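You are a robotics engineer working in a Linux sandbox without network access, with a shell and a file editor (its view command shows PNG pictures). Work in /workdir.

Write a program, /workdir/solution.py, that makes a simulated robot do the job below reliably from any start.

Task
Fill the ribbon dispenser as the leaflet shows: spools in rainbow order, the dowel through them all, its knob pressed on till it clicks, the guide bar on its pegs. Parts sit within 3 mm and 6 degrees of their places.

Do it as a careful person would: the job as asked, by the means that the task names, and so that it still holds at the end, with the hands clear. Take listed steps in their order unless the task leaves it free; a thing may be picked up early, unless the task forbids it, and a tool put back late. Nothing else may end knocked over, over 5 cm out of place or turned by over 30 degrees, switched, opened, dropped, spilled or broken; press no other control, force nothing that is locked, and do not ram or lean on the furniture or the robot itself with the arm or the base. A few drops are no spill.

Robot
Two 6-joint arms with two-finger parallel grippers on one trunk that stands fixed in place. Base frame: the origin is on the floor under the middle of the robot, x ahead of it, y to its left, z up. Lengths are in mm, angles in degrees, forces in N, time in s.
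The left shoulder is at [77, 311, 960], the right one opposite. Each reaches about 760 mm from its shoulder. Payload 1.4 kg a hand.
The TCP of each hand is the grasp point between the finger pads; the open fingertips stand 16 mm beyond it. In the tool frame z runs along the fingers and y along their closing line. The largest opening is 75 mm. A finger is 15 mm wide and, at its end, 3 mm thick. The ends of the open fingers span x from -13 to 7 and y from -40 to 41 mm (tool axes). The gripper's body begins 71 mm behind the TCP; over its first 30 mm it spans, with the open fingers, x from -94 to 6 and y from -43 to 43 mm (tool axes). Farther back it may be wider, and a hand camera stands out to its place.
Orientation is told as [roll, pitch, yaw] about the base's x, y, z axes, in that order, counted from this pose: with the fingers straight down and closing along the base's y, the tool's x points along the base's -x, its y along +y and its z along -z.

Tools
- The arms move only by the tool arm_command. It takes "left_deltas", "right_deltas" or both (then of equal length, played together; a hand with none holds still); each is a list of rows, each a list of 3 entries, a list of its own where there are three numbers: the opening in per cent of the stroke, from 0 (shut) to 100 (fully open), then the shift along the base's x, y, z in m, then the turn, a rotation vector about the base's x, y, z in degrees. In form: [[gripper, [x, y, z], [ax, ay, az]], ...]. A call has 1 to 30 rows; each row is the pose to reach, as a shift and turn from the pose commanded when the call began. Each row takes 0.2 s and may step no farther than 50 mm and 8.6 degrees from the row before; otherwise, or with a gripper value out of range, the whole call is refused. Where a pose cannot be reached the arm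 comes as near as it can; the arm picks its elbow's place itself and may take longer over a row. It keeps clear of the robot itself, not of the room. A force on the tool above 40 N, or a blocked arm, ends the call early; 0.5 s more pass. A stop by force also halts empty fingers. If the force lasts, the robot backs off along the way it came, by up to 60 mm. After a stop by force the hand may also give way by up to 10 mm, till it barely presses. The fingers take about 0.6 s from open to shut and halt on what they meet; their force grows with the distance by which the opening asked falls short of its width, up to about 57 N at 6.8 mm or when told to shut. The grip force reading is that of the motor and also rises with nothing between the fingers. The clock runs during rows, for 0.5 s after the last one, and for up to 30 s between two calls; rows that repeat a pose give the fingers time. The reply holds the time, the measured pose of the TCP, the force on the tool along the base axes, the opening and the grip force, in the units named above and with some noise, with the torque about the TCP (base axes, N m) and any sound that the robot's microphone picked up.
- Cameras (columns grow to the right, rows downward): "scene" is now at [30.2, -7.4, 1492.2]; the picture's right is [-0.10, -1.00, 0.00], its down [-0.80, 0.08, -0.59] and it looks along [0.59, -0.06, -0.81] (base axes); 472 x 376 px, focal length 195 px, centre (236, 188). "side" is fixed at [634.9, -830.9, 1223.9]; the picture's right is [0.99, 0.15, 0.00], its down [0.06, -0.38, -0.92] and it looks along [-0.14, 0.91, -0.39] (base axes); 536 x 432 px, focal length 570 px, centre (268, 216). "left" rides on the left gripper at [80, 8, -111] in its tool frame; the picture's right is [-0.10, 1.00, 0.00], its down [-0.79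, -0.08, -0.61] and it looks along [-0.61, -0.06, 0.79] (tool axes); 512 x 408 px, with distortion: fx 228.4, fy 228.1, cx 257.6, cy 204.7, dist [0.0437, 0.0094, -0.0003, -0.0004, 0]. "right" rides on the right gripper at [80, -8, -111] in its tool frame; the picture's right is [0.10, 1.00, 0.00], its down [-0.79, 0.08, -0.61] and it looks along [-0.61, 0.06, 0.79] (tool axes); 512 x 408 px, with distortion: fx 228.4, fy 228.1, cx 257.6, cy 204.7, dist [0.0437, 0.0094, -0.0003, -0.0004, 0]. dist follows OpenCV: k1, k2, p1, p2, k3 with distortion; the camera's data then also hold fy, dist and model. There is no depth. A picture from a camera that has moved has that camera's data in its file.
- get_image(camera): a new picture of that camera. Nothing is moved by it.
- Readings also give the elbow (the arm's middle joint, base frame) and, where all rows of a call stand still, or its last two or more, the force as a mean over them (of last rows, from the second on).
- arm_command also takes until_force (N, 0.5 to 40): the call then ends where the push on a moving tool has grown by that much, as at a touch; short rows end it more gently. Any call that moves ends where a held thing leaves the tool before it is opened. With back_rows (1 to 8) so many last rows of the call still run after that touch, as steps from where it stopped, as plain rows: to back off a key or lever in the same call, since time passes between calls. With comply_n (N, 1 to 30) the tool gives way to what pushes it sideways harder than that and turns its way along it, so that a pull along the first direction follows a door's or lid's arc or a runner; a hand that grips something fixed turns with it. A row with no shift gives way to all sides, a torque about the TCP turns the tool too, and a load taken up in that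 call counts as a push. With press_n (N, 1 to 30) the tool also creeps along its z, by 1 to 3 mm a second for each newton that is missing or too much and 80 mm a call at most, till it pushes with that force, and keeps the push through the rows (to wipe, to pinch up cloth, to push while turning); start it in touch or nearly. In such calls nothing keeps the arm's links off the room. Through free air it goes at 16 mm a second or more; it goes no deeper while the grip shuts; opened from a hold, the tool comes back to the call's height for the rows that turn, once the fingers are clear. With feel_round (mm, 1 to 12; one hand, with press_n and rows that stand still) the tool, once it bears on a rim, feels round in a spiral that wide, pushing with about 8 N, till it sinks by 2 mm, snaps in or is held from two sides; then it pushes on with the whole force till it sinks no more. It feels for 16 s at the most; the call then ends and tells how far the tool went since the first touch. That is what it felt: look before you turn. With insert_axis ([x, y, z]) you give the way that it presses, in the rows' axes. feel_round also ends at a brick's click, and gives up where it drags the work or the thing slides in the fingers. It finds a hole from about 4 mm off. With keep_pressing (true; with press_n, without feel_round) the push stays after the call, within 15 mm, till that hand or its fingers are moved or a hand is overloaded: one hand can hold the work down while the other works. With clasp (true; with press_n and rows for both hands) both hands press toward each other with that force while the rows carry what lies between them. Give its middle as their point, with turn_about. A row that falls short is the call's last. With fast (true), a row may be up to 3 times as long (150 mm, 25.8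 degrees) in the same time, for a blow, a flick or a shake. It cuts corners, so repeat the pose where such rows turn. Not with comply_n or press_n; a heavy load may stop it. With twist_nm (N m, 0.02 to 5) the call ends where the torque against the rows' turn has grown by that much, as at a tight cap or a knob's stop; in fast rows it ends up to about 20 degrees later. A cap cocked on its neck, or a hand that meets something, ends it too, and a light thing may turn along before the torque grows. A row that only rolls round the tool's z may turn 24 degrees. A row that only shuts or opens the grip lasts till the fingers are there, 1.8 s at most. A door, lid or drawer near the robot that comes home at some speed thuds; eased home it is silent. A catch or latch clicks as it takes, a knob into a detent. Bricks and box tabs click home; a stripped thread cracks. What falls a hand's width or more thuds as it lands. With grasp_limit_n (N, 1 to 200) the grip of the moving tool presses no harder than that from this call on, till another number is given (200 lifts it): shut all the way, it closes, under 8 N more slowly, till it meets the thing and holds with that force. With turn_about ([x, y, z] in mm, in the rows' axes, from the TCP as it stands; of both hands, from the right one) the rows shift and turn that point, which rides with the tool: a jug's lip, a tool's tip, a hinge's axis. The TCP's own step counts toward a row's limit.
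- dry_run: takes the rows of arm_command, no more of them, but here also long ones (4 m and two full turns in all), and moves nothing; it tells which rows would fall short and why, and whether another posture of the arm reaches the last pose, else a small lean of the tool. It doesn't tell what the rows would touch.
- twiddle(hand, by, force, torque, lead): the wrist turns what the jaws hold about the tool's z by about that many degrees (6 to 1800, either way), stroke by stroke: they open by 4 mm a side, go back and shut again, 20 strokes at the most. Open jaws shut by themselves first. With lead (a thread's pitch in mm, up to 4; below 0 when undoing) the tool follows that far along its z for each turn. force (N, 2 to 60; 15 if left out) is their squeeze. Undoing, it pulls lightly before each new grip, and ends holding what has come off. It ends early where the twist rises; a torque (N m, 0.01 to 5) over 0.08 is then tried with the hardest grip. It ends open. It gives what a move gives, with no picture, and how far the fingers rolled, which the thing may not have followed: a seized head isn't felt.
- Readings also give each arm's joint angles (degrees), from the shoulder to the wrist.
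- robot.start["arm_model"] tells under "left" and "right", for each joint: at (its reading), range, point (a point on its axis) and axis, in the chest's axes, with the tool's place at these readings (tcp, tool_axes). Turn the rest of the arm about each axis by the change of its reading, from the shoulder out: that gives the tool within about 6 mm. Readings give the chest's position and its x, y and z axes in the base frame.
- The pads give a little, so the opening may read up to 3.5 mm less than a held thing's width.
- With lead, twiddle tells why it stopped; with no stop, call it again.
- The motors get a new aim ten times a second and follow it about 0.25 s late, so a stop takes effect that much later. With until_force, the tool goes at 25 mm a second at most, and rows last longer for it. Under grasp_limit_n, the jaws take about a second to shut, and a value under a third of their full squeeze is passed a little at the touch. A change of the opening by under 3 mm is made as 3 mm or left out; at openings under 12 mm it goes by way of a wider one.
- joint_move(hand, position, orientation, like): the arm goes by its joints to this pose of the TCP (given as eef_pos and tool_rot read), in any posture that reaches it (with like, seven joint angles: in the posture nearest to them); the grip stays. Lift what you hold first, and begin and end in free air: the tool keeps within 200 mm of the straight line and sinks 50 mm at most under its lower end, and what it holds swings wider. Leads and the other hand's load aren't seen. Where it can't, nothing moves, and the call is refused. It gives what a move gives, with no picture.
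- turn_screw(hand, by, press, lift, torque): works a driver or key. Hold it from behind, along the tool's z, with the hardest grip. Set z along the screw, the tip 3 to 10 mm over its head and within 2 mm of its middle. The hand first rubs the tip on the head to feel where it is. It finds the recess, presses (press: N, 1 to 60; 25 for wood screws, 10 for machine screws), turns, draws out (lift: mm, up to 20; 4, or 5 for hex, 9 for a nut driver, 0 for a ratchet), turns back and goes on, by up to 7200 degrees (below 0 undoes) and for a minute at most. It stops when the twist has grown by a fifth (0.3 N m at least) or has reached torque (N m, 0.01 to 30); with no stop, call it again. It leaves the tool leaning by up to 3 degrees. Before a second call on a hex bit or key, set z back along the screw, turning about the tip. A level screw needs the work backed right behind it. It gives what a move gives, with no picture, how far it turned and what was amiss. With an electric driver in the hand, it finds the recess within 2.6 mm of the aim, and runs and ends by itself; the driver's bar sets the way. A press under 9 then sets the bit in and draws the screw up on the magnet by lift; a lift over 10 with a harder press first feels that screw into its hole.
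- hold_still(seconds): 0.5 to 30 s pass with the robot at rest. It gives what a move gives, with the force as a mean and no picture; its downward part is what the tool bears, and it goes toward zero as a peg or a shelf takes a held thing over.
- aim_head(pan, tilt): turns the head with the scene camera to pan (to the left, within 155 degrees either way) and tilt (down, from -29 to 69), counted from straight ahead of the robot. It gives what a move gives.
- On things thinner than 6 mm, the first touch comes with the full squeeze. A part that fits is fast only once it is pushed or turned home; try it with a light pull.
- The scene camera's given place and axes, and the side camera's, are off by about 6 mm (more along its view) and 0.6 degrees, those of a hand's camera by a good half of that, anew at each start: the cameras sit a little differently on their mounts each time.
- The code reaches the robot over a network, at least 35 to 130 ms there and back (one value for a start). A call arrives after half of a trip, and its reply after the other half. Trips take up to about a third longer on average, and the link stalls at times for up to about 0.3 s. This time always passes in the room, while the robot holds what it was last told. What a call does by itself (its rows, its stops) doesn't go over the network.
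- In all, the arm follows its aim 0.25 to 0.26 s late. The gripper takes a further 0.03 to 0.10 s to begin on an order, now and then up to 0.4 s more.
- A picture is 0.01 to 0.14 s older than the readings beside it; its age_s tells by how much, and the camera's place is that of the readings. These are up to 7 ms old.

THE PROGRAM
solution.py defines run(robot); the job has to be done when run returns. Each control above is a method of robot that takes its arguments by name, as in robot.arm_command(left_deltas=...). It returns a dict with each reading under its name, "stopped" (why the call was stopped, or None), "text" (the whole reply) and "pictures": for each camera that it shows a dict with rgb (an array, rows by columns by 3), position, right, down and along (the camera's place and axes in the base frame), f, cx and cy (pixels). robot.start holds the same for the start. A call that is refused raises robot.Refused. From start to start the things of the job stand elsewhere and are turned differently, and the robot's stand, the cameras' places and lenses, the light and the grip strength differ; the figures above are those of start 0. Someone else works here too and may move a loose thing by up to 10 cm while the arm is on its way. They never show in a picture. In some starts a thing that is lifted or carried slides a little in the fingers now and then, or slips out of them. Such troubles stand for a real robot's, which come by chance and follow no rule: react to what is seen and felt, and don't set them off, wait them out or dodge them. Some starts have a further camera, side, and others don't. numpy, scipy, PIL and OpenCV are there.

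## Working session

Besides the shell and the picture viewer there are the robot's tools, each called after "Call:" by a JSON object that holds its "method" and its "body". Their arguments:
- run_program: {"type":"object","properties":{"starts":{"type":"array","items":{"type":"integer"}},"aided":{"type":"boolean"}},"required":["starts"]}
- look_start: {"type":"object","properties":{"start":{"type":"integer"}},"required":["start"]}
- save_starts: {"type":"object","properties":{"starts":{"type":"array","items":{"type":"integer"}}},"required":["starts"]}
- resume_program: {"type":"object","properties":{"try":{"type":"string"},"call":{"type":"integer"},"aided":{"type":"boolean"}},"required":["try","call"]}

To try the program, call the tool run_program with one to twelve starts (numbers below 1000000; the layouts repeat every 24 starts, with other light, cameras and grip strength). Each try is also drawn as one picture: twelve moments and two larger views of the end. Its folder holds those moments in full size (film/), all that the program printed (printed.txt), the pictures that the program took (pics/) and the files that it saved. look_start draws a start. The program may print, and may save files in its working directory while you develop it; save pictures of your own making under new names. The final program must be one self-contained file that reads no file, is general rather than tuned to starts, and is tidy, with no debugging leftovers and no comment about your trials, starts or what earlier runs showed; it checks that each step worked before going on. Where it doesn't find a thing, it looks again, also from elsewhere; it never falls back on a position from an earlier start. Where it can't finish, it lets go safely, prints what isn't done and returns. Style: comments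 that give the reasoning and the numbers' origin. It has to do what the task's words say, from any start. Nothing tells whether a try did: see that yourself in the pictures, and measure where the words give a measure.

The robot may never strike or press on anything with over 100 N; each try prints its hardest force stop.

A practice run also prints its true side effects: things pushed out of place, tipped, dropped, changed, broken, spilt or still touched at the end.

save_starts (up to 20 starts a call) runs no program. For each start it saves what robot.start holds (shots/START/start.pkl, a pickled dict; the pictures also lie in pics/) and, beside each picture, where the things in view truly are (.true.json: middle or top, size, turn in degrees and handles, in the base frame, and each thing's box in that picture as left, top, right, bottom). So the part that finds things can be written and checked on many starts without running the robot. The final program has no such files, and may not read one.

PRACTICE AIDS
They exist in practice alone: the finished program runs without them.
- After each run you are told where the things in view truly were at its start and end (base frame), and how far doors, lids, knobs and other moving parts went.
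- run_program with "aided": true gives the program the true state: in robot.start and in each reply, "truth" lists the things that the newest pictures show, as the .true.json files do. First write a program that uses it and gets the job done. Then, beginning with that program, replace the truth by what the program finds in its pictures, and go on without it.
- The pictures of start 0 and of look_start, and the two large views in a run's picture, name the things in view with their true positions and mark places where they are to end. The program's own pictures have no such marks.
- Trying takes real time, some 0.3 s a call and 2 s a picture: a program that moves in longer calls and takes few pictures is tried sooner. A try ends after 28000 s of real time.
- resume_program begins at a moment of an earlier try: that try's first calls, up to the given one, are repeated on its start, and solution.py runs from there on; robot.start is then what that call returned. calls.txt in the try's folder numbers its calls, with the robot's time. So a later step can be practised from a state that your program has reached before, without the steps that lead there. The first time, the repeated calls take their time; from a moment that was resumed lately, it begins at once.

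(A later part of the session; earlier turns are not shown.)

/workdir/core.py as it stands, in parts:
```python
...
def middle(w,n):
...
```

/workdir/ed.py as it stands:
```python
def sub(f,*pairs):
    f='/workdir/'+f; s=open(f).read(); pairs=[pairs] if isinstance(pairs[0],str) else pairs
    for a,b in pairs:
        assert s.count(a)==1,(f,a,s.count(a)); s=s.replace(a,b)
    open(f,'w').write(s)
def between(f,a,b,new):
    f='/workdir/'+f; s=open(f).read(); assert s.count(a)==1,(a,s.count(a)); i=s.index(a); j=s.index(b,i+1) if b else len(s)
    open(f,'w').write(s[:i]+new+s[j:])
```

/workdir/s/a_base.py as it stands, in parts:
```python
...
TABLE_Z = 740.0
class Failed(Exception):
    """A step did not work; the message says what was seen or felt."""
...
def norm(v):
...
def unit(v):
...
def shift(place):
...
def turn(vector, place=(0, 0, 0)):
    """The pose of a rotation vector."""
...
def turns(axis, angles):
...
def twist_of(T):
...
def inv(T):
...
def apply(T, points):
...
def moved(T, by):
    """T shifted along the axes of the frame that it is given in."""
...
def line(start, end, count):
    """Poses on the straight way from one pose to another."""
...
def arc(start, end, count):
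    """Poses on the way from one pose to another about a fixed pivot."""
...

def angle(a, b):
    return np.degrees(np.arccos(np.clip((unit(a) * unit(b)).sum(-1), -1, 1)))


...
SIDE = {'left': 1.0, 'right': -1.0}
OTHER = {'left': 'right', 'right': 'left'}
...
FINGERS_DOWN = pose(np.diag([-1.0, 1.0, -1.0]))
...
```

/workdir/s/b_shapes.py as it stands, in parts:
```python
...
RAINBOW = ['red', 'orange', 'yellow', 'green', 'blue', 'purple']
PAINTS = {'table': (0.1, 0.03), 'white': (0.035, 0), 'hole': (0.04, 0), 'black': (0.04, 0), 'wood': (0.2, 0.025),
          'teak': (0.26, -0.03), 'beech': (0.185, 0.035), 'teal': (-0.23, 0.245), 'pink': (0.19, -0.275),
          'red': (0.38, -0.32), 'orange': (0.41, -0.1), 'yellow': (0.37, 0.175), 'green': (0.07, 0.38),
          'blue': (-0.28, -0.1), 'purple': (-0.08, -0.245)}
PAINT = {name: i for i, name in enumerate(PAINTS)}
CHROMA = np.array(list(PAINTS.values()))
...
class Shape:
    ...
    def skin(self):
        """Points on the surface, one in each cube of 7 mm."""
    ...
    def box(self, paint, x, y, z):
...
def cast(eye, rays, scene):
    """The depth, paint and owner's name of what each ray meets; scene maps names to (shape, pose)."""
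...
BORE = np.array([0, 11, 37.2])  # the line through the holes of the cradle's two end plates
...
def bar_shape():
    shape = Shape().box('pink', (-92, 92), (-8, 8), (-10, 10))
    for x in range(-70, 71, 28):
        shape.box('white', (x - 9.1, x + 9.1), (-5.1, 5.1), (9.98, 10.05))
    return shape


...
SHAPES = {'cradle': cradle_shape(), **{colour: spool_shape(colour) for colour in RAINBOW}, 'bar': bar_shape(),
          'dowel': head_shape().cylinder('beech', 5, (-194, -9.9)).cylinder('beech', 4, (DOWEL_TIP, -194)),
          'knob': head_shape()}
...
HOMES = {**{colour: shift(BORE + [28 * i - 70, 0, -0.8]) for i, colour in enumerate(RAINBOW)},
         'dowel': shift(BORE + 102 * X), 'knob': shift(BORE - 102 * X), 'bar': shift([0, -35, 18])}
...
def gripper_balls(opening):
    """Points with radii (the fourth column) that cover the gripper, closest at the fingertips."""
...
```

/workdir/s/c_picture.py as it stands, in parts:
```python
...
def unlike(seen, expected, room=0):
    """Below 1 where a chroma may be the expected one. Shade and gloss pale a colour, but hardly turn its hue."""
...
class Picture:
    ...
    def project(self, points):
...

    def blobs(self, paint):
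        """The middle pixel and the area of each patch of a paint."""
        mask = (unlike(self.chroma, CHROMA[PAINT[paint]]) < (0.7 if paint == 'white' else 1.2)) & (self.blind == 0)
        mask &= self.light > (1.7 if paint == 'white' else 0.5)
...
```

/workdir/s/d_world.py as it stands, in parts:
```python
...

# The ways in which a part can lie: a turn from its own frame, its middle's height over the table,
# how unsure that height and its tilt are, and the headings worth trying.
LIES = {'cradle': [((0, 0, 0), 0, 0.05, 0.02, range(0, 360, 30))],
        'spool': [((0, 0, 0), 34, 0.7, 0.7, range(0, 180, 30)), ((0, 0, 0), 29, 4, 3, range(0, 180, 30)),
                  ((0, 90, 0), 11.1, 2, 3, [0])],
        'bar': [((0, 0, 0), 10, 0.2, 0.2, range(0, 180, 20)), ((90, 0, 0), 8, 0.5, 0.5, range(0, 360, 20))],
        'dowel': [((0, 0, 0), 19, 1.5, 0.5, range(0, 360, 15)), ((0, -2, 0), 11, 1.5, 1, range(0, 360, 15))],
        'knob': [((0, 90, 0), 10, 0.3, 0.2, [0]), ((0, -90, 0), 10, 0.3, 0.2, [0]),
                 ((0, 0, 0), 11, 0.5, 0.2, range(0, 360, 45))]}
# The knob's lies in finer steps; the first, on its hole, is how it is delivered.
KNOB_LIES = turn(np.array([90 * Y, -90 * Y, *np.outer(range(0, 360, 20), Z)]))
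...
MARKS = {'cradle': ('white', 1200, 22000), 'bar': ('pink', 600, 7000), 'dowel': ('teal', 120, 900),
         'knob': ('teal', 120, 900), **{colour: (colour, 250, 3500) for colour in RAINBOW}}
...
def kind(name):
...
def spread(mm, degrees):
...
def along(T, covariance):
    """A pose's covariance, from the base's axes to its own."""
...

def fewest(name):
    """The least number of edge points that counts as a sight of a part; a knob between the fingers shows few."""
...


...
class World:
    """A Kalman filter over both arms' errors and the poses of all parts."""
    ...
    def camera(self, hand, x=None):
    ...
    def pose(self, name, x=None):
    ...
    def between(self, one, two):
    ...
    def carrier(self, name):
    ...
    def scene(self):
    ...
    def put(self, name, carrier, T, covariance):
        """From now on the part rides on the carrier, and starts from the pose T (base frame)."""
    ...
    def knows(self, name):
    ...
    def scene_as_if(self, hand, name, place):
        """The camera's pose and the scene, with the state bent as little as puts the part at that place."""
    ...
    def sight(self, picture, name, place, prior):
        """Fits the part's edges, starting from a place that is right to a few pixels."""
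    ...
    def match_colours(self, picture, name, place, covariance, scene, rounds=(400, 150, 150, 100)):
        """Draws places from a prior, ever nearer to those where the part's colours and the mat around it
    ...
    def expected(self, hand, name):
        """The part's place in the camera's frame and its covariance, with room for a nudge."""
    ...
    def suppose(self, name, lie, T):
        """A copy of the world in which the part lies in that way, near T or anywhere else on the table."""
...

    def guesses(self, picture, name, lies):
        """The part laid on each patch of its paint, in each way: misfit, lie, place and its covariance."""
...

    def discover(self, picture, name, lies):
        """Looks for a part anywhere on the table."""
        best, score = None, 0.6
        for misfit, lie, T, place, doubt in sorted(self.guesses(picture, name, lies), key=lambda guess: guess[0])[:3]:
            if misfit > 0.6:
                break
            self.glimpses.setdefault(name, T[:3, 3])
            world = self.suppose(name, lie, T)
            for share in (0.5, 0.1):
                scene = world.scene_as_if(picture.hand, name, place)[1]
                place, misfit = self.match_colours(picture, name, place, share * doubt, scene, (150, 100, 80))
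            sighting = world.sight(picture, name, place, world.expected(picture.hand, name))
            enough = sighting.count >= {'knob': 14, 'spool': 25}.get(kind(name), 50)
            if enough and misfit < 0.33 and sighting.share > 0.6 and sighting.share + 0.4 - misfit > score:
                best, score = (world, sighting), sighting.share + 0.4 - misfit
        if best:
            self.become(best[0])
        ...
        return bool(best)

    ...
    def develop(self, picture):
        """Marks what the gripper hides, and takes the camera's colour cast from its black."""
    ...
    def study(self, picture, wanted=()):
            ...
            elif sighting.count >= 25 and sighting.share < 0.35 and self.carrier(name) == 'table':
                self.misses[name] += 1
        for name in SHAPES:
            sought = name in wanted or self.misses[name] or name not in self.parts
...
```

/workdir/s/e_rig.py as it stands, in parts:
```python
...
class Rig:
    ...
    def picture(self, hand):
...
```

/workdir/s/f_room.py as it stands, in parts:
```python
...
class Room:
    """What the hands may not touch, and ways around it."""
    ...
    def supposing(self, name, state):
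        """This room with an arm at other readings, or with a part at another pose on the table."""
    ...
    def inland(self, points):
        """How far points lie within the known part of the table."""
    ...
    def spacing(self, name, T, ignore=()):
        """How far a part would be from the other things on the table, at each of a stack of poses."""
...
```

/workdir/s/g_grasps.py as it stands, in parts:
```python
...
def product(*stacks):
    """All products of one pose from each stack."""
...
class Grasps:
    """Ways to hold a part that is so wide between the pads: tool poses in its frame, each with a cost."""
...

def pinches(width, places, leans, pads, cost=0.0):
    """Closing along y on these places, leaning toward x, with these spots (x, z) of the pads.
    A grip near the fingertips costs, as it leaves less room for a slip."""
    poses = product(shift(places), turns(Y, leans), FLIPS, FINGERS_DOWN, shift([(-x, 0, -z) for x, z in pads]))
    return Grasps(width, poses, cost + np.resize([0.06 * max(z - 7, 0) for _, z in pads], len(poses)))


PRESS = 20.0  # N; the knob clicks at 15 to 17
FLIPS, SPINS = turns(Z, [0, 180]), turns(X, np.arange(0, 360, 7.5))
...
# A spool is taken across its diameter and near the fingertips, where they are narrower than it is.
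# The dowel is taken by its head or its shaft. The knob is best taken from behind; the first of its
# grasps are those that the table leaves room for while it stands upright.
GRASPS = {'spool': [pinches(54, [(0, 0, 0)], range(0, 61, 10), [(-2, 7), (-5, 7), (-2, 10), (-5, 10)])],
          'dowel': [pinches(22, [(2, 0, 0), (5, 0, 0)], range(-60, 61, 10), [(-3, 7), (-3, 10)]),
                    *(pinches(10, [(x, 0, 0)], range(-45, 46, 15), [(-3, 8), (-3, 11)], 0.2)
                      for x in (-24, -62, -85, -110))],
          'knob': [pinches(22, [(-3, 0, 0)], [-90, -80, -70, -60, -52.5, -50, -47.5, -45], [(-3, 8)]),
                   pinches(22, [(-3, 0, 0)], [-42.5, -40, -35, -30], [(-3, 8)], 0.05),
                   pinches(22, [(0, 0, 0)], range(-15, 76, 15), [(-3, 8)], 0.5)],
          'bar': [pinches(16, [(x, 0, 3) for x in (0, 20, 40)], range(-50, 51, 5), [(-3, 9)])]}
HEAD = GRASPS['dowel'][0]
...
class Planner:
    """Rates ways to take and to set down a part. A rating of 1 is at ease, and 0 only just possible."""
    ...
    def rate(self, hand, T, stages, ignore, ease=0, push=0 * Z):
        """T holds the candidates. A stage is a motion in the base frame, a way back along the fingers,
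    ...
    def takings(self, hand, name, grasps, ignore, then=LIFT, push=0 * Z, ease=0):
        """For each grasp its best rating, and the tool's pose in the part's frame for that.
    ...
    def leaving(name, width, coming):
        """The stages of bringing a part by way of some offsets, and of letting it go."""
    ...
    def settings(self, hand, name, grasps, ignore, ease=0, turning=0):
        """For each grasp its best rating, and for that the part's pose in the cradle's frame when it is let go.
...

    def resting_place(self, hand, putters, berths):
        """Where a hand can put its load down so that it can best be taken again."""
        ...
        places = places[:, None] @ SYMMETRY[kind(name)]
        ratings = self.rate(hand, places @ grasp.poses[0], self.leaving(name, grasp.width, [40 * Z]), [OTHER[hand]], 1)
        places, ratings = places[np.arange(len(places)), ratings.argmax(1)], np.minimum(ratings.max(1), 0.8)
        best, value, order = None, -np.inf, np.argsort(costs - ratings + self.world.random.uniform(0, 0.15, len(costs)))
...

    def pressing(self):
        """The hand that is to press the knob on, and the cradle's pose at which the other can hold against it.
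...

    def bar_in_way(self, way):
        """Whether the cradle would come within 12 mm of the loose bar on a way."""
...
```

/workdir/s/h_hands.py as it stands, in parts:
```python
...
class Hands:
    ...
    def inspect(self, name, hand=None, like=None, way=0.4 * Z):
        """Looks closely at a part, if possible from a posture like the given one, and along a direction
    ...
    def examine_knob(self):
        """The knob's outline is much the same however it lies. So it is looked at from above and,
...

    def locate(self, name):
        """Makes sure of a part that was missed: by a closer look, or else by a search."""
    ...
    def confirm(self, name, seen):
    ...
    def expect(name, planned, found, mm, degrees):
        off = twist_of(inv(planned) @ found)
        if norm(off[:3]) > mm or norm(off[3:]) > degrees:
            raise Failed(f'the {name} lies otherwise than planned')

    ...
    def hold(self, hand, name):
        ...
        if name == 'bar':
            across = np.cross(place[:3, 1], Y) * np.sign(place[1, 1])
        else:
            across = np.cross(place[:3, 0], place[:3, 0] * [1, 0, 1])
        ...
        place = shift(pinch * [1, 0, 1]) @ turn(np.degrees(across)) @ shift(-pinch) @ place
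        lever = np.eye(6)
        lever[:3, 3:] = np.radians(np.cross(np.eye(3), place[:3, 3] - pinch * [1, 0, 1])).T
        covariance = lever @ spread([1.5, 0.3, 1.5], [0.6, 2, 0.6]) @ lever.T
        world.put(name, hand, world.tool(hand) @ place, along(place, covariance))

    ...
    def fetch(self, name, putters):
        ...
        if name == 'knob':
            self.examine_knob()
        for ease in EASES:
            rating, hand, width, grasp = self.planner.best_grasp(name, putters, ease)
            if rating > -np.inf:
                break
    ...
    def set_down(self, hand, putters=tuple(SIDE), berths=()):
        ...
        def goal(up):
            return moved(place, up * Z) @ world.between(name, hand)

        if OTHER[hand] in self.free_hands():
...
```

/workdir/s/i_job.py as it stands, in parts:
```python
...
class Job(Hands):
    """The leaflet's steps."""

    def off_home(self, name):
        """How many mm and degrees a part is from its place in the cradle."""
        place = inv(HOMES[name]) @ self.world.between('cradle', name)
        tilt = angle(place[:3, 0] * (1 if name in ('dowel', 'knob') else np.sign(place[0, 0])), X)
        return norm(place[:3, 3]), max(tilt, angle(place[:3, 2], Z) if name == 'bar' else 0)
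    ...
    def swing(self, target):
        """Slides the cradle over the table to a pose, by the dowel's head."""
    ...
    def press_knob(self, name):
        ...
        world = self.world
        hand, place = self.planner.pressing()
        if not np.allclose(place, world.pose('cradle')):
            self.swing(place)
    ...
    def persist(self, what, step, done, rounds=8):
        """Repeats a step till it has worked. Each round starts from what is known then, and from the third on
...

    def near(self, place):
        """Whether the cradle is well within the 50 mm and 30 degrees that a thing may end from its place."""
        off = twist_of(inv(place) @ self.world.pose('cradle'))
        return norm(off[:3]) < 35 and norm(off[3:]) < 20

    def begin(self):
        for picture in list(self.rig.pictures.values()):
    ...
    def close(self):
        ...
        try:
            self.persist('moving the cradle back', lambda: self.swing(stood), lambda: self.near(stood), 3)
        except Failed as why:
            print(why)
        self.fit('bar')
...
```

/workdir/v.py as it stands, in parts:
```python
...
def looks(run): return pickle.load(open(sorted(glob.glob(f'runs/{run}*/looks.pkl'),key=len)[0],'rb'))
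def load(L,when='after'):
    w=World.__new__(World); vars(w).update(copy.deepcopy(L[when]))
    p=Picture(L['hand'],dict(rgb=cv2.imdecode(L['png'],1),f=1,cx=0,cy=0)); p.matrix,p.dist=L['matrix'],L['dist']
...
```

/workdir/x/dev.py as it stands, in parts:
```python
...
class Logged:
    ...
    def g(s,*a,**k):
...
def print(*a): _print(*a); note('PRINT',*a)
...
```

View /workdir/pics/g.png

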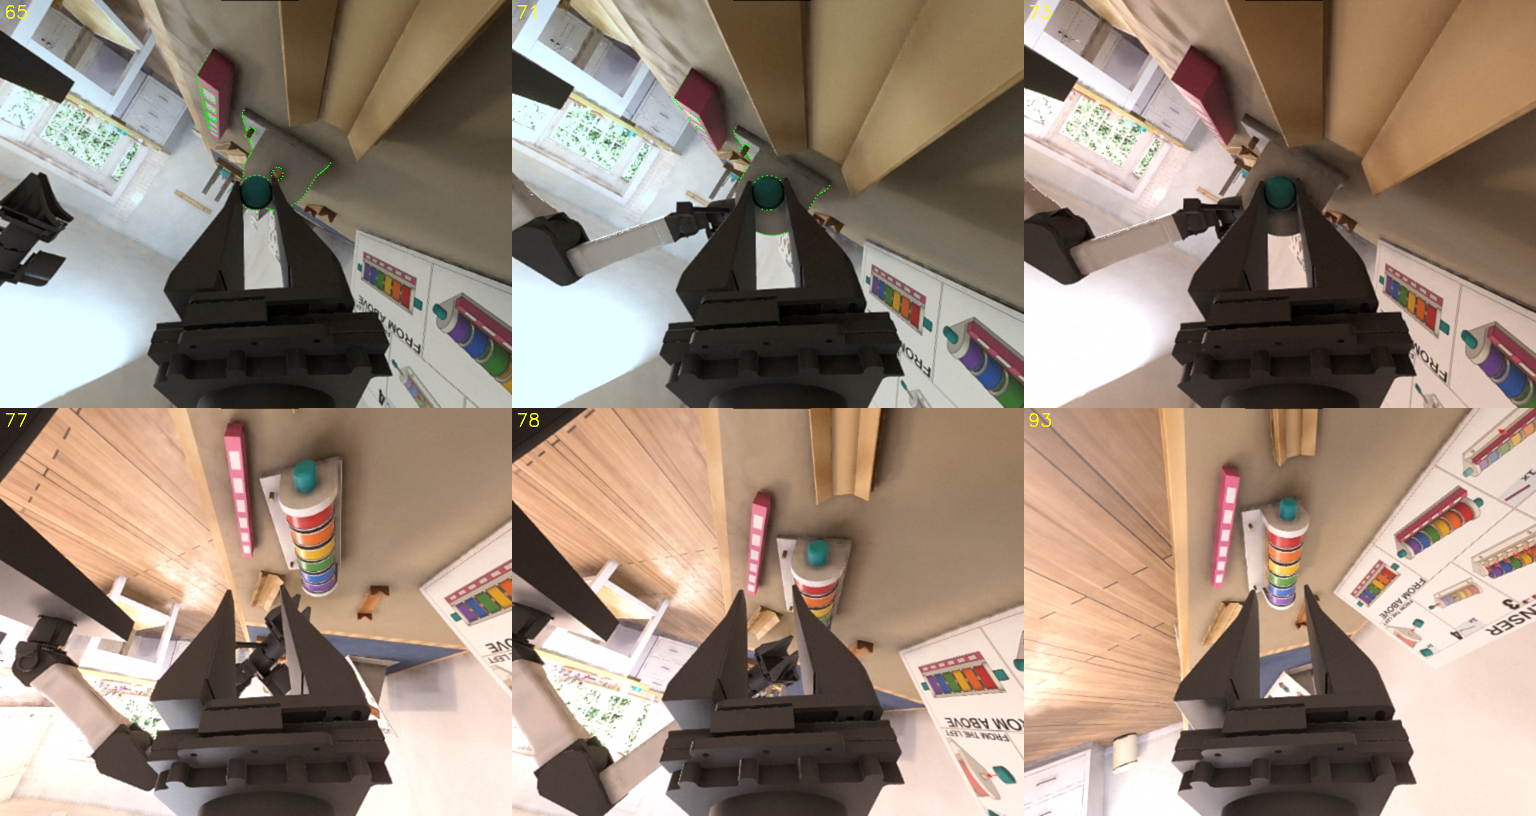

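```bash
cd /workdir && cat > mkfind.py <<'E'
"""collects logged looks in which a loose part is well in view"""
from v import *
import collections
rng=np.random.default_rng(0); cases=collections.defaultdict(list)
for run in sorted(glob.glob('runs/02[12]_*')):
    LL=looks(run[5:])
    for i,L in enumerate(LL):
        if i<5: continue
        w,p=load(L); cam=w.camera(p.hand); sc=None
        for n in w.parts:
            if w.carrier(n)!='table' or not w.knows(n) or w.misses[n] or n not in L['truth'] or rng.random()>{'bar':.3,'cradle':.06,'knob':.3,'dowel':.4}.get(n,.2): continue
            if norm(middle(w,n)-L['truth'][n]['centre'])>30 or (n=='cradle' and any(w.carrier(k) in SIDE for k in('dowel','knob','bar'))): continue
            ray=middle(w,n)-cam[:3,3]
            if not(150<norm(ray)<480) or unit(ray)[2]>-0.55: continue
            if sc is None: sc=w.scene()
            pts=apply(w.pose(n),SHAPES[n].skin[::2]); c=apply(inv(cam),pts); uv=p.project(c); ok=(c[:,2]>40)&(uv>5).all(1)&(uv<p.size-5).all(1)
            own=cast(cam[:3,3],unit(pts-cam[:3,3]),sc)[2]; ok&=~np.isin(own,list(SIDE))
            if n=='bar': ok&=np.isin(own,['bar','table'])
            if ok.mean()>0.8: cases[kind(n)].append((run,i,n,L))
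print({k:len(v) for k,v in cases.items()})
pickle.dump({k:[v[i] for i in rng.permutation(len(v))[:60]] for k,v in cases.items()},open('/tmp/find.pkl','wb'))
E
cat > find.py <<'E'
"""find.py kind[,kind] [count] : forgets a part and looks for it"""
from v import *
C=pickle.load(open('/tmp/find.pkl','rb'))
for k in sys.argv[1].split(','):
    res=[]; t0=time.time()
    for run,i,n,L in C[k][:int(sys.argv[2]) if len(sys.argv)>2 else 99]:
        w,p=load(L); w.develop(p); T=w.pose(n); m=middle(w,n)
        w.put(n,'table',moved(T,[70,60,0]),spread(30,30)); w.misses[n]=2
        if w.discover(p,n,range(len(LIES[k]))):
            e=norm(middle(w,n)-m); a=angle(w.pose(n)[:3,2],T[:3,2]) if k in('bar','cradle') else angle(w.pose(n)[:3,0]*np.sign(w.pose(n)[:3,0]@T[:3,0]),T[:3,0]); res.append('ok' if e<8 and a<20 else 'WRONG')
            if res[-1]!='ok': print(run[5:],i,n,'wrong by',round(e),round(a))
        else: res.append('miss'); print(run[5:],i,n,'missed') if os.environ.get('V') else 0
    print(k,{r:res.count(r) for r in set(res)},'%.1fs each'%((time.time()-t0)/len(res)),flush=True)
E
export OMP_NUM_THREADS=1; python3 mkfind.py && (python3 find.py bar,knob 40 > /tmp/f1.log & python3 find.py spool,cradle,dowel 25 > /tmp/f2.log; wait; cat /tmp/f1.log /tmp/f2.log)
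```

```text
{'spool': 114, 'knob': 86, 'dowel': 27, 'bar': 78, 'cradle': 24}Traceback (most recent call last):
  File "/workdir/find.py", line 9, in <module>
    if w.discover(p,n,range(len(LIES[k]))):
       ~~~~~~~~~~^^^^^^^^^^^^^^^^^^^^^^^^^
  File "/workdir/s/d_world.py", line 422, in discover
    self.glimpses.setdefault(name, T[:3, 3])
    ^^^^^^^^^^^^^
AttributeError: 'World' object has no attribute 'glimpses'
Traceback (most recent call last):
  File "/workdir/find.py", line 9, in <module>
    if w.discover(p,n,range(len(LIES[k]))):
       ~~~~~~~~~~^^^^^^^^^^^^^^^^^^^^^^^^^
  File "/workdir/s/d_world.py", line 422, in discover
    self.glimpses.setdefault(name, T[:3, 3])
    ^^^^^^^^^^^^^
AttributeError: 'World' object has no attribute 'glimpses'
```

```bash
cd /workdir && sed -i 's/w=World.__new__(World); vars(w).update(copy.deepcopy(L\[when\]))/w=World.__new__(World); w.glimpses={}; vars(w).update(copy.deepcopy(L[when]))/' v.py; export OMP_NUM_THREADS=1; (python3 find.py bar,knob 40 > /tmp/f1.log & python3 find.py spool,cradle,dowel 25 > /tmp/f2.log; wait; cat /tmp/f1.log /tmp/f2.log)
```

```text
022_start110 18 bar wrong by 28 0
022_start107 92 bar wrong by 56 0
bar {'miss': 25, 'WRONG': 2, 'ok': 13} 1.6s each
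021_start75 69 knob wrong by 1 89
021_start75 70 knob wrong by 1 89
knob {'miss': 3, 'WRONG': 2, 'ok': 35} 0.9s each
spool {'miss': 6, 'ok': 19} 1.5s each
cradle {'miss': 22, 'ok': 2} 2.2s each
021_start74 39 dowel wrong by 8 2
dowel {'WRONG': 1, 'miss': 1, 'ok': 23} 2.1s each
```

```bash
cd /workdir && python3 - <<'E'
from ed import *
between('s/c_picture.py',"    def blobs(self, paint):",None,'''    def patches(self, paint):
        """The pixels of each patch of a paint."""
        mask = (unlike(self.chroma, CHROMA[PAINT[paint]]) < (0.7 if paint == 'white' else 1.2)) & (self.blind == 0)
        mask &= self.light > (1.7 if paint == 'white' else 0.5)
        mask = cv2.morphologyEx(mask.astype(np.uint8), cv2.MORPH_OPEN, np.ones((2, 2)))
        mask = cv2.morphologyEx(mask, cv2.MORPH_CLOSE, np.ones((7, 7)))
        count, labels, stats, _ = cv2.connectedComponentsWithStats(mask)
        return [np.argwhere(labels == i)[:, ::-1] for i in range(1, count) if stats[i, cv2.CC_STAT_AREA] >= 20]


''')
between('s/d_world.py',"    def guesses(self, picture, name, lies):","    def discover(",'''    def clues(self, picture, name, others):
        """What the patches of a part's paint tell: a ray, the part's point that lies about on it, to how many mm,
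        and a heading to count from. A cradle is also known by its spools, and the bar by either end."""
        camera, spools = self.camera(picture.hand), [key for key in RAINBOW if self.carrier(key) == name]
        for mark in dict.fromkeys([name] * (len(spools) < 3) + spools[:1] + spools[-1:]):
            (paint, least, most), point = MARKS[mark], 0 * X if mark == name else HOMES[mark][:3, 3]
            for patch in picture.patches(paint):
                sights = picture.rays(patch)
                rays = sights @ camera[:3, :3].T
                far = (TABLE_Z + 15 - camera[2, 3]) / np.minimum(rays[:, 2], -1e-3)
                ray, area = unit(rays.mean(0)), (far ** 2 * sights[:, 2] ** 3).sum() / picture.matrix[0, 0] ** 2
                if not (0 < far.mean() < 650 and ray[2] < -0.35 and least < area < most):
                    continue
                _, seen, owner = cast(camera[:3, 3], rays[::len(rays) // 10], others)
                if ((seen == PAINT[paint]) & (owner != 'knob')).mean() > 0.4:  # it is some other part
                    continue
                if name != 'bar':
                    yield ray, point, {'cradle': 25, 'spool': 9}.get(kind(mark), 3), 0
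                    continue
                spots = rays * far[:, None]
                axis = np.linalg.eigh(np.cov(spots.T))[1][:, -1]
                lengthwise = (spots - spots.mean(0)) @ axis
                for middle in (lengthwise.min() + 95, lengthwise.max() - 95):
                    yield unit(spots.mean(0) + middle * axis), point, 6, np.degrees(np.arctan2(axis[1], axis[0]))

    def guesses(self, picture, name, lies):
        """The part laid on each clue, in each way: misfit, lie, pose, place in the camera's frame and its covariance."""
        camera, own = self.camera(picture.hand), [name, *([name + ' bed'] if name in self.bedded else [])]
        others = {key: entry for key, entry in self.scene().items() if key not in own and self.carrier(key) != name}
        for (ray, point, mm, ahead), lie in itertools.product(self.clues(picture, name, others), lies):
            rotation, height, _, _, headings, degrees = LIES[kind(name)][lie]
            where = camera[:3, 3] + ray * (TABLE_Z + max(height + point[2], 10) - camera[2, 3]) / ray[2]
            poses = turns(Z, ahead + np.array(headings)) @ turn(rotation, -point * [1, 1, 0])
            poses = moved(poses, [*where[:2], TABLE_Z + height])
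            world = self.suppose(name, lie, poses[0])
            near = {key: entry for key, entry in others.items() if norm(entry[1][:3, 3] - where) < 90 and key != 'knob'}
            group = {key: (shape, inv(poses[0]) @ T) for key, (shape, T) in world.scene().items() if key not in others}
            known = np.linalg.inv(along(inv(poses[0]), world.expected(picture.hand, name)[1]))
            for T in poses:
                # What the clue tells: the point is about on the ray, and the heading about the one tried.
                aside = (np.eye(3) - np.outer(ray, ray)) @ lever(T[:3, :3] @ point) / mm
                doubt = along(T, np.linalg.inv(known + aside.T @ aside + spread(0, Z / degrees)))
                scene = {**near, **{key: (shape, T @ place) for key, (shape, place) in group.items()}}
                place, misfit = self.match_colours(picture, name, inv(camera) @ T, doubt, scene, (80, 40))
                yield misfit + 0.03 * lie, lie, T, place, doubt

''')
between('s/d_world.py',"# The ways in which a part can lie","# The knob's lies in finer",'''# The ways in which a part can lie: a turn from its own frame, its middle's height over the table,
# how unsure that height and its tilt are, the headings worth trying, and how far each may be off.
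LIES = {'cradle': [((0, 0, 0), 0, 0.05, 0.02, range(0, 360, 30), 18)],
        'spool': [((0, 0, 0), 34, 0.7, 0.7, range(0, 180, 30), 18), ((0, 0, 0), 29, 4, 3, range(0, 180, 30), 18),
                  ((0, 90, 0), 11.1, 2, 3, [0], 0.1)],
        'bar': [((0, 0, 0), 10, 0.2, 0.2, [0], 3), ((90, 0, 0), 8, 0.5, 0.5, [0, 180], 3)],
        'dowel': [((0, 0, 0), 19, 1.5, 0.5, range(0, 360, 15), 9), ((0, -2, 0), 11, 1.5, 1, range(0, 360, 15), 9)],
        'knob': [((0, 90, 0), 10, 0.3, 0.2, [0], 0.1), ((0, -90, 0), 10, 0.3, 0.2, [0], 0.1),
                 ((0, 0, 0), 11, 0.5, 0.2, range(0, 360, 45), 27)]}
''')
sub('s/d_world.py',"def fewest(name):",'''def lever(arm):
    """How a shift and a turn of a pose move a point at the end of an arm."""
    return np.c_[np.eye(3), np.radians(np.cross(np.eye(3), arm)).T]


def fewest(name):''')
sub('s/h_hands.py',"""        lever = np.eye(6)
        lever[:3, 3:] = np.radians(np.cross(np.eye(3), place[:3, 3] - pinch * [1, 0, 1])).T
        covariance = lever @ spread([1.5, 0.3, 1.5], [0.6, 2, 0.6]) @ lever.T
""","""        from_pinch = np.vstack([lever(place[:3, 3] - pinch * [1, 0, 1]), np.eye(6)[3:]])
        covariance = from_pinch @ spread([1.5, 0.3, 1.5], [0.6, 2, 0.6]) @ from_pinch.T
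""")
sub('s/b_shapes.py',("PAINTS = {'table': (0.1, 0.03), 'white': (0.035, 0), 'hole': (0.04, 0), 'black': (0.04, 0), 'wood': (0.2, 0.025),\n          'teak'","PAINTS = {'table': (0.1, 0.025), 'white': (0.035, 0), 'paper': (0, 0.005), 'hole': (0.04, 0), 'black': (0.04, 0),\n          'wood': (0.2, 0.025), 'teak'"),
 ("'teal': (-0.23, 0.245), 'pink': (0.19, -0.275),\n          'red': (0.38, -0.32), 'orange': (0.41, -0.1), 'yellow': (0.37, 0.175), 'green': (0.07, 0.38),\n          'blue'","'teal': (-0.23, 0.245),\n          'pink': (0.19, -0.275), 'red': (0.38, -0.32), 'orange': (0.41, -0.1), 'yellow': (0.37, 0.175),\n          'green': (0.07, 0.38), 'blue'"),
 ("shape.box('white', (x - 9.1","shape.box('paper', (x - 9.1"))
E
sed -i 's/w,p=load(L); w.develop(p); T=w.pose(n)/w,p=load(L); w.develop(p); T=w.pose(n)/' find.py
export OMP_NUM_THREADS=1; (V=1 python3 find.py bar,knob 40 > /tmp/f1.log 2>&1 & V=1 python3 find.py spool,cradle,dowel 25 > /tmp/f2.log 2>&1; wait; cat /tmp/f1.log /tmp/f2.log | paste -s -d';' | sed 's/each;/each\n/g')
```

```text
021_start74 74 bar missed;022_start109 49 bar missed;022_start102 122 bar missed;022_start111 85 bar missed;021_start86 73 bar missed;021_start64 73 bar missed;021_start86 74 bar missed;021_start74 72 bar missed;022_start109 31 bar missed;bar {'ok': 31, 'miss': 9} 1.3s each
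021_start64 99 knob missed;021_start86 54 knob missed;021_start75 69 knob wrong by 1 89;021_start75 70 knob wrong by 1 89;021_start90 29 knob missed;knob {'WRONG': 2, 'ok': 35, 'miss': 3} 1.1s each
021_start92 8 yellow missed;021_start64 15 purple missed;021_start85 24 yellow missed;022_start106 13 green missed;021_start74 24 purple missed;spool {'miss': 5, 'ok': 20} 1.5s each
021_start64 23 cradle missed;021_start89 20 cradle missed;021_start64 28 cradle missed;021_start86 20 cradle missed;021_start75 27 cradle missed;021_start86 15 cradle missed;021_start89 18 cradle missed;021_start92 28 cradle missed;022_start103 95 cradle missed;022_start102 6 cradle missed;022_start104 22 cradle missed;cradle {'miss': 11, 'ok': 13} 3.2s each
021_start75 11 dowel missed;dowel {'miss': 1, 'ok': 24} 2.7s each
```

```bash
cd /workdir && cat > /tmp/q.py <<'E'
from v import *
C=pickle.load(open('/tmp/find.pkl','rb'))
want={('021_start74',74),('022_start109',49),('022_start102',122),('022_start111',85),('021_start86',73),('022_start109',31),('021_start64',23),('021_start89',20),('021_start64',28),('021_start86',20),('021_start75',27),('021_start86',15),('022_start103',95),('022_start102',6),('022_start104',22)}
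for k in ('bar','cradle'):
  for run,i,n,L in C[k][:40]:
    if (run[5:],i) not in want: continue
    w,p=load(L); w.develop(p); T0=w.pose(n); pl,cov=w.expected(p.hand,n); true=w.match_colours(p,n,pl,cov,w.scene())[1]; s0=w.sight(p,n,pl,(pl,cov))
    w.put(n,'table',moved(T0,[70,60,0]),spread(30,30)); w.misses[n]=2
    G=sorted(w.guesses(p,n,range(len(LIES[k]))),key=lambda g:g[0]); print(run[5:],i,n,'far',norm(pl[:3,3]).round(),'at truth',round(true,2),s0.count,round(s0.share,2),'guesses',len(G),'spools',sum(w.carrier(c)=='cradle' for c in RAINBOW))
    for misfit,lie,T,place,doubt in G[:2]:
        e=lambda place: twist_of(inv(pl)@place).round().astype(int)[[0,1,5]].tolist()
        out=[round(misfit,2),lie,e(place)]; world=w.suppose(n,lie,T)
        for share in (0.5,0.1):
            scene=world.scene_as_if(p.hand,n,place)[1]; place,misfit=w.match_colours(p,n,place,share*doubt,scene,(150,100,80))
        s=world.sight(p,n,place,world.expected(p.hand,n)); print('      ',*out,'->',round(misfit,2),s.count,round(s.share,2),e(s.place))
E
python3 - < /tmp/q.py
```

```text
021_start74 74 bar far 189.0 at truth 0.39 246 0.74 guesses 6 spools 6
       0.51 0 [27, 0, 0] -> 0.48 244 0.61 [28, 0, 0]
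       0.53 0 [0, 0, 3] -> 0.37 243 0.74 [0, 0, 0]
022_start109 49 bar far 337.0 at truth 0.37 212 0.65 guesses 18 spools 6
       0.39 0 [1, 1, -180] -> 0.37 216 0.65 [1, 0, 180]
       0.46 0 [29, 0, 179] -> 0.42 202 0.56 [29, 0, 180]
021_start75 27 bar far 237.0 at truth 0.28 167 0.9 guesses 6 spools 3
       0.33 0 [3, 1, -2] -> 0.31 169 0.9 [0, 0, 0]
       0.4 0 [25, 0, 0] -> 0.38 176 0.78 [28, 0, 0]
022_start102 122 bar far 211.0 at truth 0.36 244 0.76 guesses 6 spools 6
       0.46 0 [0, 1, -180] -> 0.45 244 0.76 [0, 0, -180]
       0.47 0 [1, 1, -180] -> 0.37 245 0.76 [0, 0, -180]
022_start111 85 bar far 185.0 at truth 0.37 238 0.76 guesses 6 spools 6
       0.41 0 [0, 1, 1] -> 0.33 230 0.78 [0, 0, 0]
       0.46 0 [2, 0, 1] -> 0.38 223 0.81 [0, 0, 0]
021_start86 73 bar far 193.0 at truth 0.51 246 0.76 guesses 6 spools 6
       0.49 0 [2, -2, 2] -> 0.48 246 0.76 [0, 0, 0]
       0.5 1 [15, -1, 1] -> 0.5 143 0.0 [139, 1, 0]
022_start109 31 bar far 237.0 at truth 0.36 185 0.86 guesses 6 spools 4
       0.4 0 [1, 0, 178] -> 0.35 186 0.87 [0, 0, -180]
       0.47 0 [-6, 0, -180] -> 0.36 187 0.87 [0, 0, -180]
021_start64 23 cradle far 220.0 at truth 0.42 204 0.73 guesses 48 spools 1
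       0.38 0 [104, 287, 74] -> 0.26 143 0.02 [129, 203, 49]
       0.42 0 [116, 297, -113] -> 0.25 134 0.03 [115, 215, -141]
021_start89 20 cradle far 232.0 at truth 0.38 332 0.76 guesses 96 spools 2
       0.44 0 [0, -3, -2] -> 0.41 331 0.75 [0, 0, 0]
       0.44 0 [30, -263, 159] -> 0.36 0 0 [-17, -294, 142]
021_start64 28 cradle far 203.0 at truth 0.33 199 0.78 guesses 84 spools 2
       0.38 0 [168, 229, 40] -> 0.39 143 0.04 [159, 235, 49]
       0.39 0 [143, 277, 80] -> 0.37 53 0.06 [115, 273, 74]
021_start86 20 cradle far 201.0 at truth 0.38 158 0.87 guesses 84 spools 2
       0.44 0 [62, 242, -119] -> 0.37 157 0.0 [80, 208, -125]
       0.45 0 [68, 224, 45] -> 0.38 150 0.0 [80, 208, 55]
021_start75 27 cradle far 225.0 at truth 0.36 261 0.77 guesses 24 spools 3
       0.43 0 [1, -9, -4] -> 0.37 259 0.77 [0, 0, 0]
       0.49 0 [3, 1, 1] -> 0.34 259 0.78 [0, 0, 0]
021_start86 15 cradle far 216.0 at truth 0.43 195 0.73 guesses 36 spools 1
       0.4 0 [24, 261, -109] -> 0.29 148 0.0 [35, 199, -125]
       0.44 0 [36, 254, 71] -> 0.38 116 0.03 [45, 228, 58]
022_start103 95 cradle far 332.0 at truth 0.37 93 0.96 guesses 96 spools 6
       0.44 0 [0, 2, 1] -> 0.39 81 0.94 [0, 0, 0]
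       0.45 0 [2, -4, 2] -> 0.37 84 0.94 [0, 0, 0]
022_start102 6 cradle far 258.0 at truth 0.36 154 0.9 guesses 24 spools 0
       0.48 0 [-99, -146, -166] -> 0.52 226 0.0 [0, -137, -156]
       0.49 0 [-141, 41, 93] -> 0.46 371 0.01 [-48, 3, 112]
022_start104 22 cradle far 220.0 at truth 0.39 212 0.69 guesses 24 spools 3
       0.41 0 [-1, 10, 13] -> 0.39 213 0.7 [0, 0, 0]
       0.43 0 [2, 2, 1] -> 0.39 215 0.69 [0, 0, 0]
```

```bash
cd /workdir && python3 - <<'E'
from ed import *
between('s/d_world.py',"    def discover(","        if best:",'''    def discover(self, picture, name, lies):
        """Looks for a part anywhere on the table. The more edges bear a guess out, the less its colours have to."""
        best, score = None, 0
        for misfit, lie, T, place, doubt in sorted(self.guesses(picture, name, lies), key=lambda guess: guess[0])[:4]:
            if misfit > 0.6:
                break
            self.glimpses.setdefault(name, T[:3, 3])
            world = self.suppose(name, lie, T)
            for share in (0.5, 0.1):
                scene = world.scene_as_if(picture.hand, name, place)[1]
                place, misfit = self.match_colours(picture, name, place, share * doubt, scene, (150, 100, 80))
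            sighting = world.sight(picture, name, place, world.expected(picture.hand, name))
            enough = sighting.count >= {'knob': 14, 'spool': 25}.get(kind(name), 50) and sighting.share > 0.6
            if enough and misfit < np.interp(sighting.count, (50, 200), (0.33, 0.47)) and sighting.share - misfit > score:
                best, score = (world, sighting), sighting.share - misfit
''')
sub('s/d_world.py',"""                self.misses[name] += 1
        for name in SHAPES:""","""                # Under 25 degrees it may stand against the floor, where its edges can't be told.
                self.misses[name] += int(unit((self.camera(hand) - self.pose(name))[:3, 3])[2] > 0.42)
        for name in SHAPES:""")
E
export OMP_NUM_THREADS=1; (V=1 python3 find.py bar,knob 60 > /tmp/f1.log 2>&1 & V=1 python3 find.py spool,cradle,dowel 35 > /tmp/f2.log 2>&1; wait; cat /tmp/f1.log /tmp/f2.log | paste -s -d';' | sed 's/each;/each\n/g')
```

```text
021_start74 37 bar missed;bar {'miss': 1, 'ok': 59} 1.6s each
021_start64 99 knob missed;021_start86 54 knob missed;021_start75 69 knob wrong by 1 89;021_start75 70 knob wrong by 1 89;021_start90 29 knob missed;022_start105 16 knob wrong by 2 90;knob {'miss': 3, 'WRONG': 3, 'ok': 54} 1.5s each
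021_start92 8 yellow missed;022_start106 13 green missed;spool {'miss': 2, 'ok': 33} 2.0s each
021_start64 23 cradle missed;021_start64 28 cradle missed;021_start86 20 cradle missed;021_start86 15 cradle missed;021_start89 18 cradle missed;022_start103 95 cradle missed;022_start102 6 cradle missed;cradle {'miss': 7, 'ok': 17} 3.9s each
021_start75 11 dowel missed;021_start75 13 dowel wrong by 11 2;dowel {'WRONG': 1, 'miss': 1, 'ok': 25} 2.9s each
```

```bash
cd /workdir && python3 - <<'E'
from ed import *
sub('s/d_world.py',"""((90, 0, 0), 8, 0.5, 0.5, [0, 180], 3)],""","""((90, 0, 0), 8, 0.5, 0.5, [0, 180], 3),
                ((180, 0, 0), 10, 0.2, 0.2, [0], 3)],""")
sub('s/g_grasps.py',('''def pinches(width, places, leans, pads, cost=0.0):
    """Closing along y on these places, leaning toward x, with these spots (x, z) of the pads.
    A grip near the fingertips costs, as it leaves less room for a slip."""
    poses = product(shift(places), turns(Y, leans), FLIPS, FINGERS_DOWN, shift([(-x, 0, -z) for x, z in pads]))
''','''def pinches(width, places, leans, pads, cost=0.0, roll=0):
    """Closing along y on these places, leaning toward x, with these spots (x, z) of the pads, and all that rolled
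    about x. A grip near the fingertips costs, as it leaves less room for a slip."""
    fingers = FINGERS_DOWN @ shift([(-x, 0, -z) for x, z in pads])
    poses = product(turn(roll * X), shift(places), turns(Y, leans), FLIPS, fingers)
'''),
('''# The dowel is taken by its head or its shaft. The knob is best taken from behind; the first of its
# grasps are those that the table leaves room for while it stands upright.
''','''# The dowel is taken by its head or its shaft, and the knob best from behind. The bar's last two grasps
# are for when it has fallen on its side or on its top.
'''),
('''          'knob': [pinches(22, [(-3, 0, 0)], [-90, -80, -70, -60, -52.5, -50, -47.5, -45], [(-3, 8)]),
                   pinches(22, [(-3, 0, 0)], [-42.5, -40, -35, -30], [(-3, 8)], 0.05),
''','''          'knob': [pinches(22, [(-3, 0, 0)], [-90, -80, -70, -60, *np.arange(-55, -39, 2.5), -35, -30], [(-3, 8)]),
'''),
('''range(-50, 51, 5), [(-3, 9)])]}''','''range(-50, 51, 5), [(-3, 9)]),
                  pinches(20, [(0, 0, 5)], range(-45, 46, 15), [(-3, 9)], roll=90),
                  pinches(16, [(0, 0, 5)], range(-45, 46, 15), [(-3, 9)], roll=180)]}'''),
('''    def resting_place(self, hand, putters, berths):''','''    def letting_go(self, hand, places):
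        """The tool's poses for putting its load down at these places. Where a finger would be under the bar,
        it is let go on its edge, tilted by 24 degrees; from up to 38 it falls the right way."""
        name = self.world.load(hand)
        grasp = self.world.between(name, hand)
        tools = places @ grasp
        under = (name == 'bar') & (np.abs(tools[..., 2, 1]) > 0.7)
        tilt = 24 * under * np.sign((np.cross(Z, tools[..., :3, 2]) * places[..., :3, 0]).sum(-1))
        return moved(places @ turns(X, tilt), np.multiply.outer(under * (TABLE_Z + 16 - places[..., 2, 3]), Z)) @ grasp

    def resting_place(self, hand, putters, berths):'''),
('''        ratings = self.rate(hand, places @ grasp.poses[0], self.leaving(name, grasp.width, [40 * Z]), [OTHER[hand]], 1)
''','''        stages = self.leaving(name, grasp.width, [40 * Z])
        ratings = self.rate(hand, self.letting_go(hand, places), stages, [OTHER[hand]], 1)
'''))
between('s/g_grasps.py',"    def pressing(self):","    def bar_in_way",'''    def pressing(self, setbacks):
        """The hand that is to press the knob on, and the cradle's pose at which the other can hold against it.
        Poses like those of earlier setbacks cost more.

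        Where an arm can't reach, or would bend too far, the cradle is swung about a point on the dowel's line.
        That pulls the dowel's head only sideways, so the dowel stays in."""
        cradle, grasps, balls = self.world.pose('cradle'), GRASPS['knob'][0], gripper_balls(28)
        # Only such grasps count as keep 2 mm off the table while the knob stands on its hole.
        roomy = (apply(KNOB_LIES[0] @ grasps.poses, balls[:, :3])[..., 2] - balls[:, 3]).min(1) > -8
        grasps, swings = Grasps(grasps.width, grasps.poses[roomy], 0), [(0, cradle)]
        for pivot, degrees in itertools.product((-400, -200, -100, 0, 200, 400), range(-55, 56, 10)):
            T = cradle @ turn(degrees * Z, [pivot, BORE[1], 0]) @ shift([-pivot, -BORE[1], 0])
            way = arc(cradle, T, 8)
            if self.room.inland(T[:3, 3]) > 5 and self.room.spacing('cradle', way, ['bar']).min() > 10:
                cost = 0.06 + 0.0006 * (norm((T - cradle)[:3, 3]) + abs(degrees)) + 0.08 * self.bar_in_way(way)
                swings.append((cost, T))
        swings = [(cost + 0.03 * sum(alike(T, old, 25, 10) for old in setbacks), T) for cost, T in swings]
        best = -np.inf, None, None
        for cost, T in sorted(swings, key=lambda swing: swing[0]):
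            if best[0] >= 0.23 - cost:  # a rating of 0.23 is ample: the joints then give by 130 mm at most
                break
            planner, ignore = Planner(self.room.supposing('cradle', T)), [] if T is cradle else ['bar']
            for hand in SIDE:
                rating = planner.takings(OTHER[hand], 'dowel', HEAD, [hand, *ignore], [], -PRESS * T[:3, 0])[0].max()
                if rating - cost > best[0]:
                    rating = min(rating, 0.23, planner.settings(hand, 'knob', grasps, [OTHER[hand], *ignore])[0].max())
                    best = max(best, (rating - cost, hand, T), key=lambda option: option[0])
        if not best[1]:
            raise Failed('the hands can not reach both ends of the dowel')
        return best[1:]

''')
sub('s/a_base.py',"def angle(a, b):",'''def alike(one, two, mm, degrees):
    off = twist_of(inv(one) @ two)
    return norm(off[:3]) < mm and norm(off[3:]) < degrees


def angle(a, b):''')
sub('s/h_hands.py',('''        off = twist_of(inv(planned) @ found)
        if norm(off[:3]) > mm or norm(off[3:]) > degrees:
''','''        if not alike(planned, found, mm, degrees):
'''),('''            across = np.cross(place[:3, 1], Y) * np.sign(place[1, 1])
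''','''            face = place[:3, np.abs(place[1, :3]).argmax()]
            across = np.cross(face, Y) * np.sign(face[1])
'''),('''            return moved(place, up * Z) @ world.between(name, hand)
''','''            return moved(self.planner.letting_go(hand, place), up * Z)
'''),('''            self.examine_knob()
''','''            self.examine_knob()
        elif name == 'bar' and self.world.pose(name)[2, 2] < 0.9:
            self.examine_bar()
'''),('''    def locate(self, name):''','''    def examine_bar(self):
        """A look from the side tells which way the labels of a fallen bar face."""
        hand = self.inspect('bar', way=4 * np.cross(Z, self.world.pose('bar')[:3, 0]))
        self.confirm('bar', hand and self.world.discover(self.rig.pictures[hand], 'bar', range(len(LIES['bar']))))

    def locate(self, name):'''))
sub('s/i_job.py',('''    """The leaflet's steps."""
''','''    """The leaflet's steps."""

    def __init__(self, robot):
        super().__init__(robot)
        self.pressed_at = []  # the cradle's poses at which the knob has been tried
'''),('''        hand, place = self.planner.pressing()
''','''        hand, place = self.planner.pressing(self.pressed_at)
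        self.pressed_at.append(place)
'''),('''    def near(self, place):
        """Whether the cradle is well within the 50 mm and 30 degrees that a thing may end from its place."""
        off = twist_of(inv(place) @ self.world.pose('cradle'))
        return norm(off[:3]) < 35 and norm(off[3:]) < 20

''',''),('''        try:
            self.persist('moving the cradle back', lambda: self.swing(stood), lambda: self.near(stood), 3)
''','''        try:  # to well within the 50 mm and 30 degrees that a thing may end from its place
            self.persist('moving the cradle back', lambda: self.swing(stood),
                         lambda: alike(stood, self.world.pose('cradle'), 35, 20), 3)
'''))
E
cat > /tmp/q.py <<'E'
from core import *
g=GRASPS['knob'][0]; b=gripper_balls(28); print(((apply(KNOB_LIES[0] @ g.poses, b[:, :3])[..., 2] - b[:, 3]).min(1)+10).reshape(-1,2).T)
st=pickle.load(open('runs/022_start110/cp_dowel.pkl','rb')); w=World.__new__(World); vars(w).update(st['world'])
room=Room.__new__(Room); vars(room).update(st['room'],world=w); pl=Planner(room)
t=time.time(); hand,T=pl.pressing([]); print(hand,twist_of(inv(w.pose('cradle'))@T),time.time()-t)
E
python3 - < /tmp/q.py; grep -n "bar\|knob" /tmp/fA.log /tmp/fB.log | grep -v "\[" | head; tail -3 /tmp/fake820.txt /tmp/fake2401.txt | cut -c1-200; grep -a PRINT /tmp/fake820.txt /tmp/fake2401.txt | cut -c1-150 | head -20
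```

```text
[[  5.     4.43   4.11   4.07   4.15   4.22   1.35  -3.47  -8.26 -13.03 -17.75 -27.05 -36.08]
 [  5.     4.25   3.77   3.57   3.58   3.61   3.66   3.72   3.81   3.91   0.38 -13.34 -27.08]]
left [ -2.85   0.37   0.    -0.    -0.   -15.  ] 7.501454591751099
/tmp/fA.log:138:Not done: orange, yellow, green, blue, purple, dowel, knob, bar
/tmp/fB.log:95:Not done: orange, yellow, green, blue, purple, dowel, knob, bar
/tmp/fB.log:119:Not done: yellow, green, blue, purple, dowel, knob, bar
/tmp/fake820.txt:171   377s PRINT dowel [1.1 0. ] at 377s
/tmp/fake2401.txt:176   384s PRINT dowel [1.1 0. ] at 384s
/tmp/fake2401.txt:216   480s PRINT knob [0. 0.] at 480s
/tmp/fake2401.txt:252   567s PRINT ^^^^^^^^^^^^^tail: option used in invalid context -- 3
```

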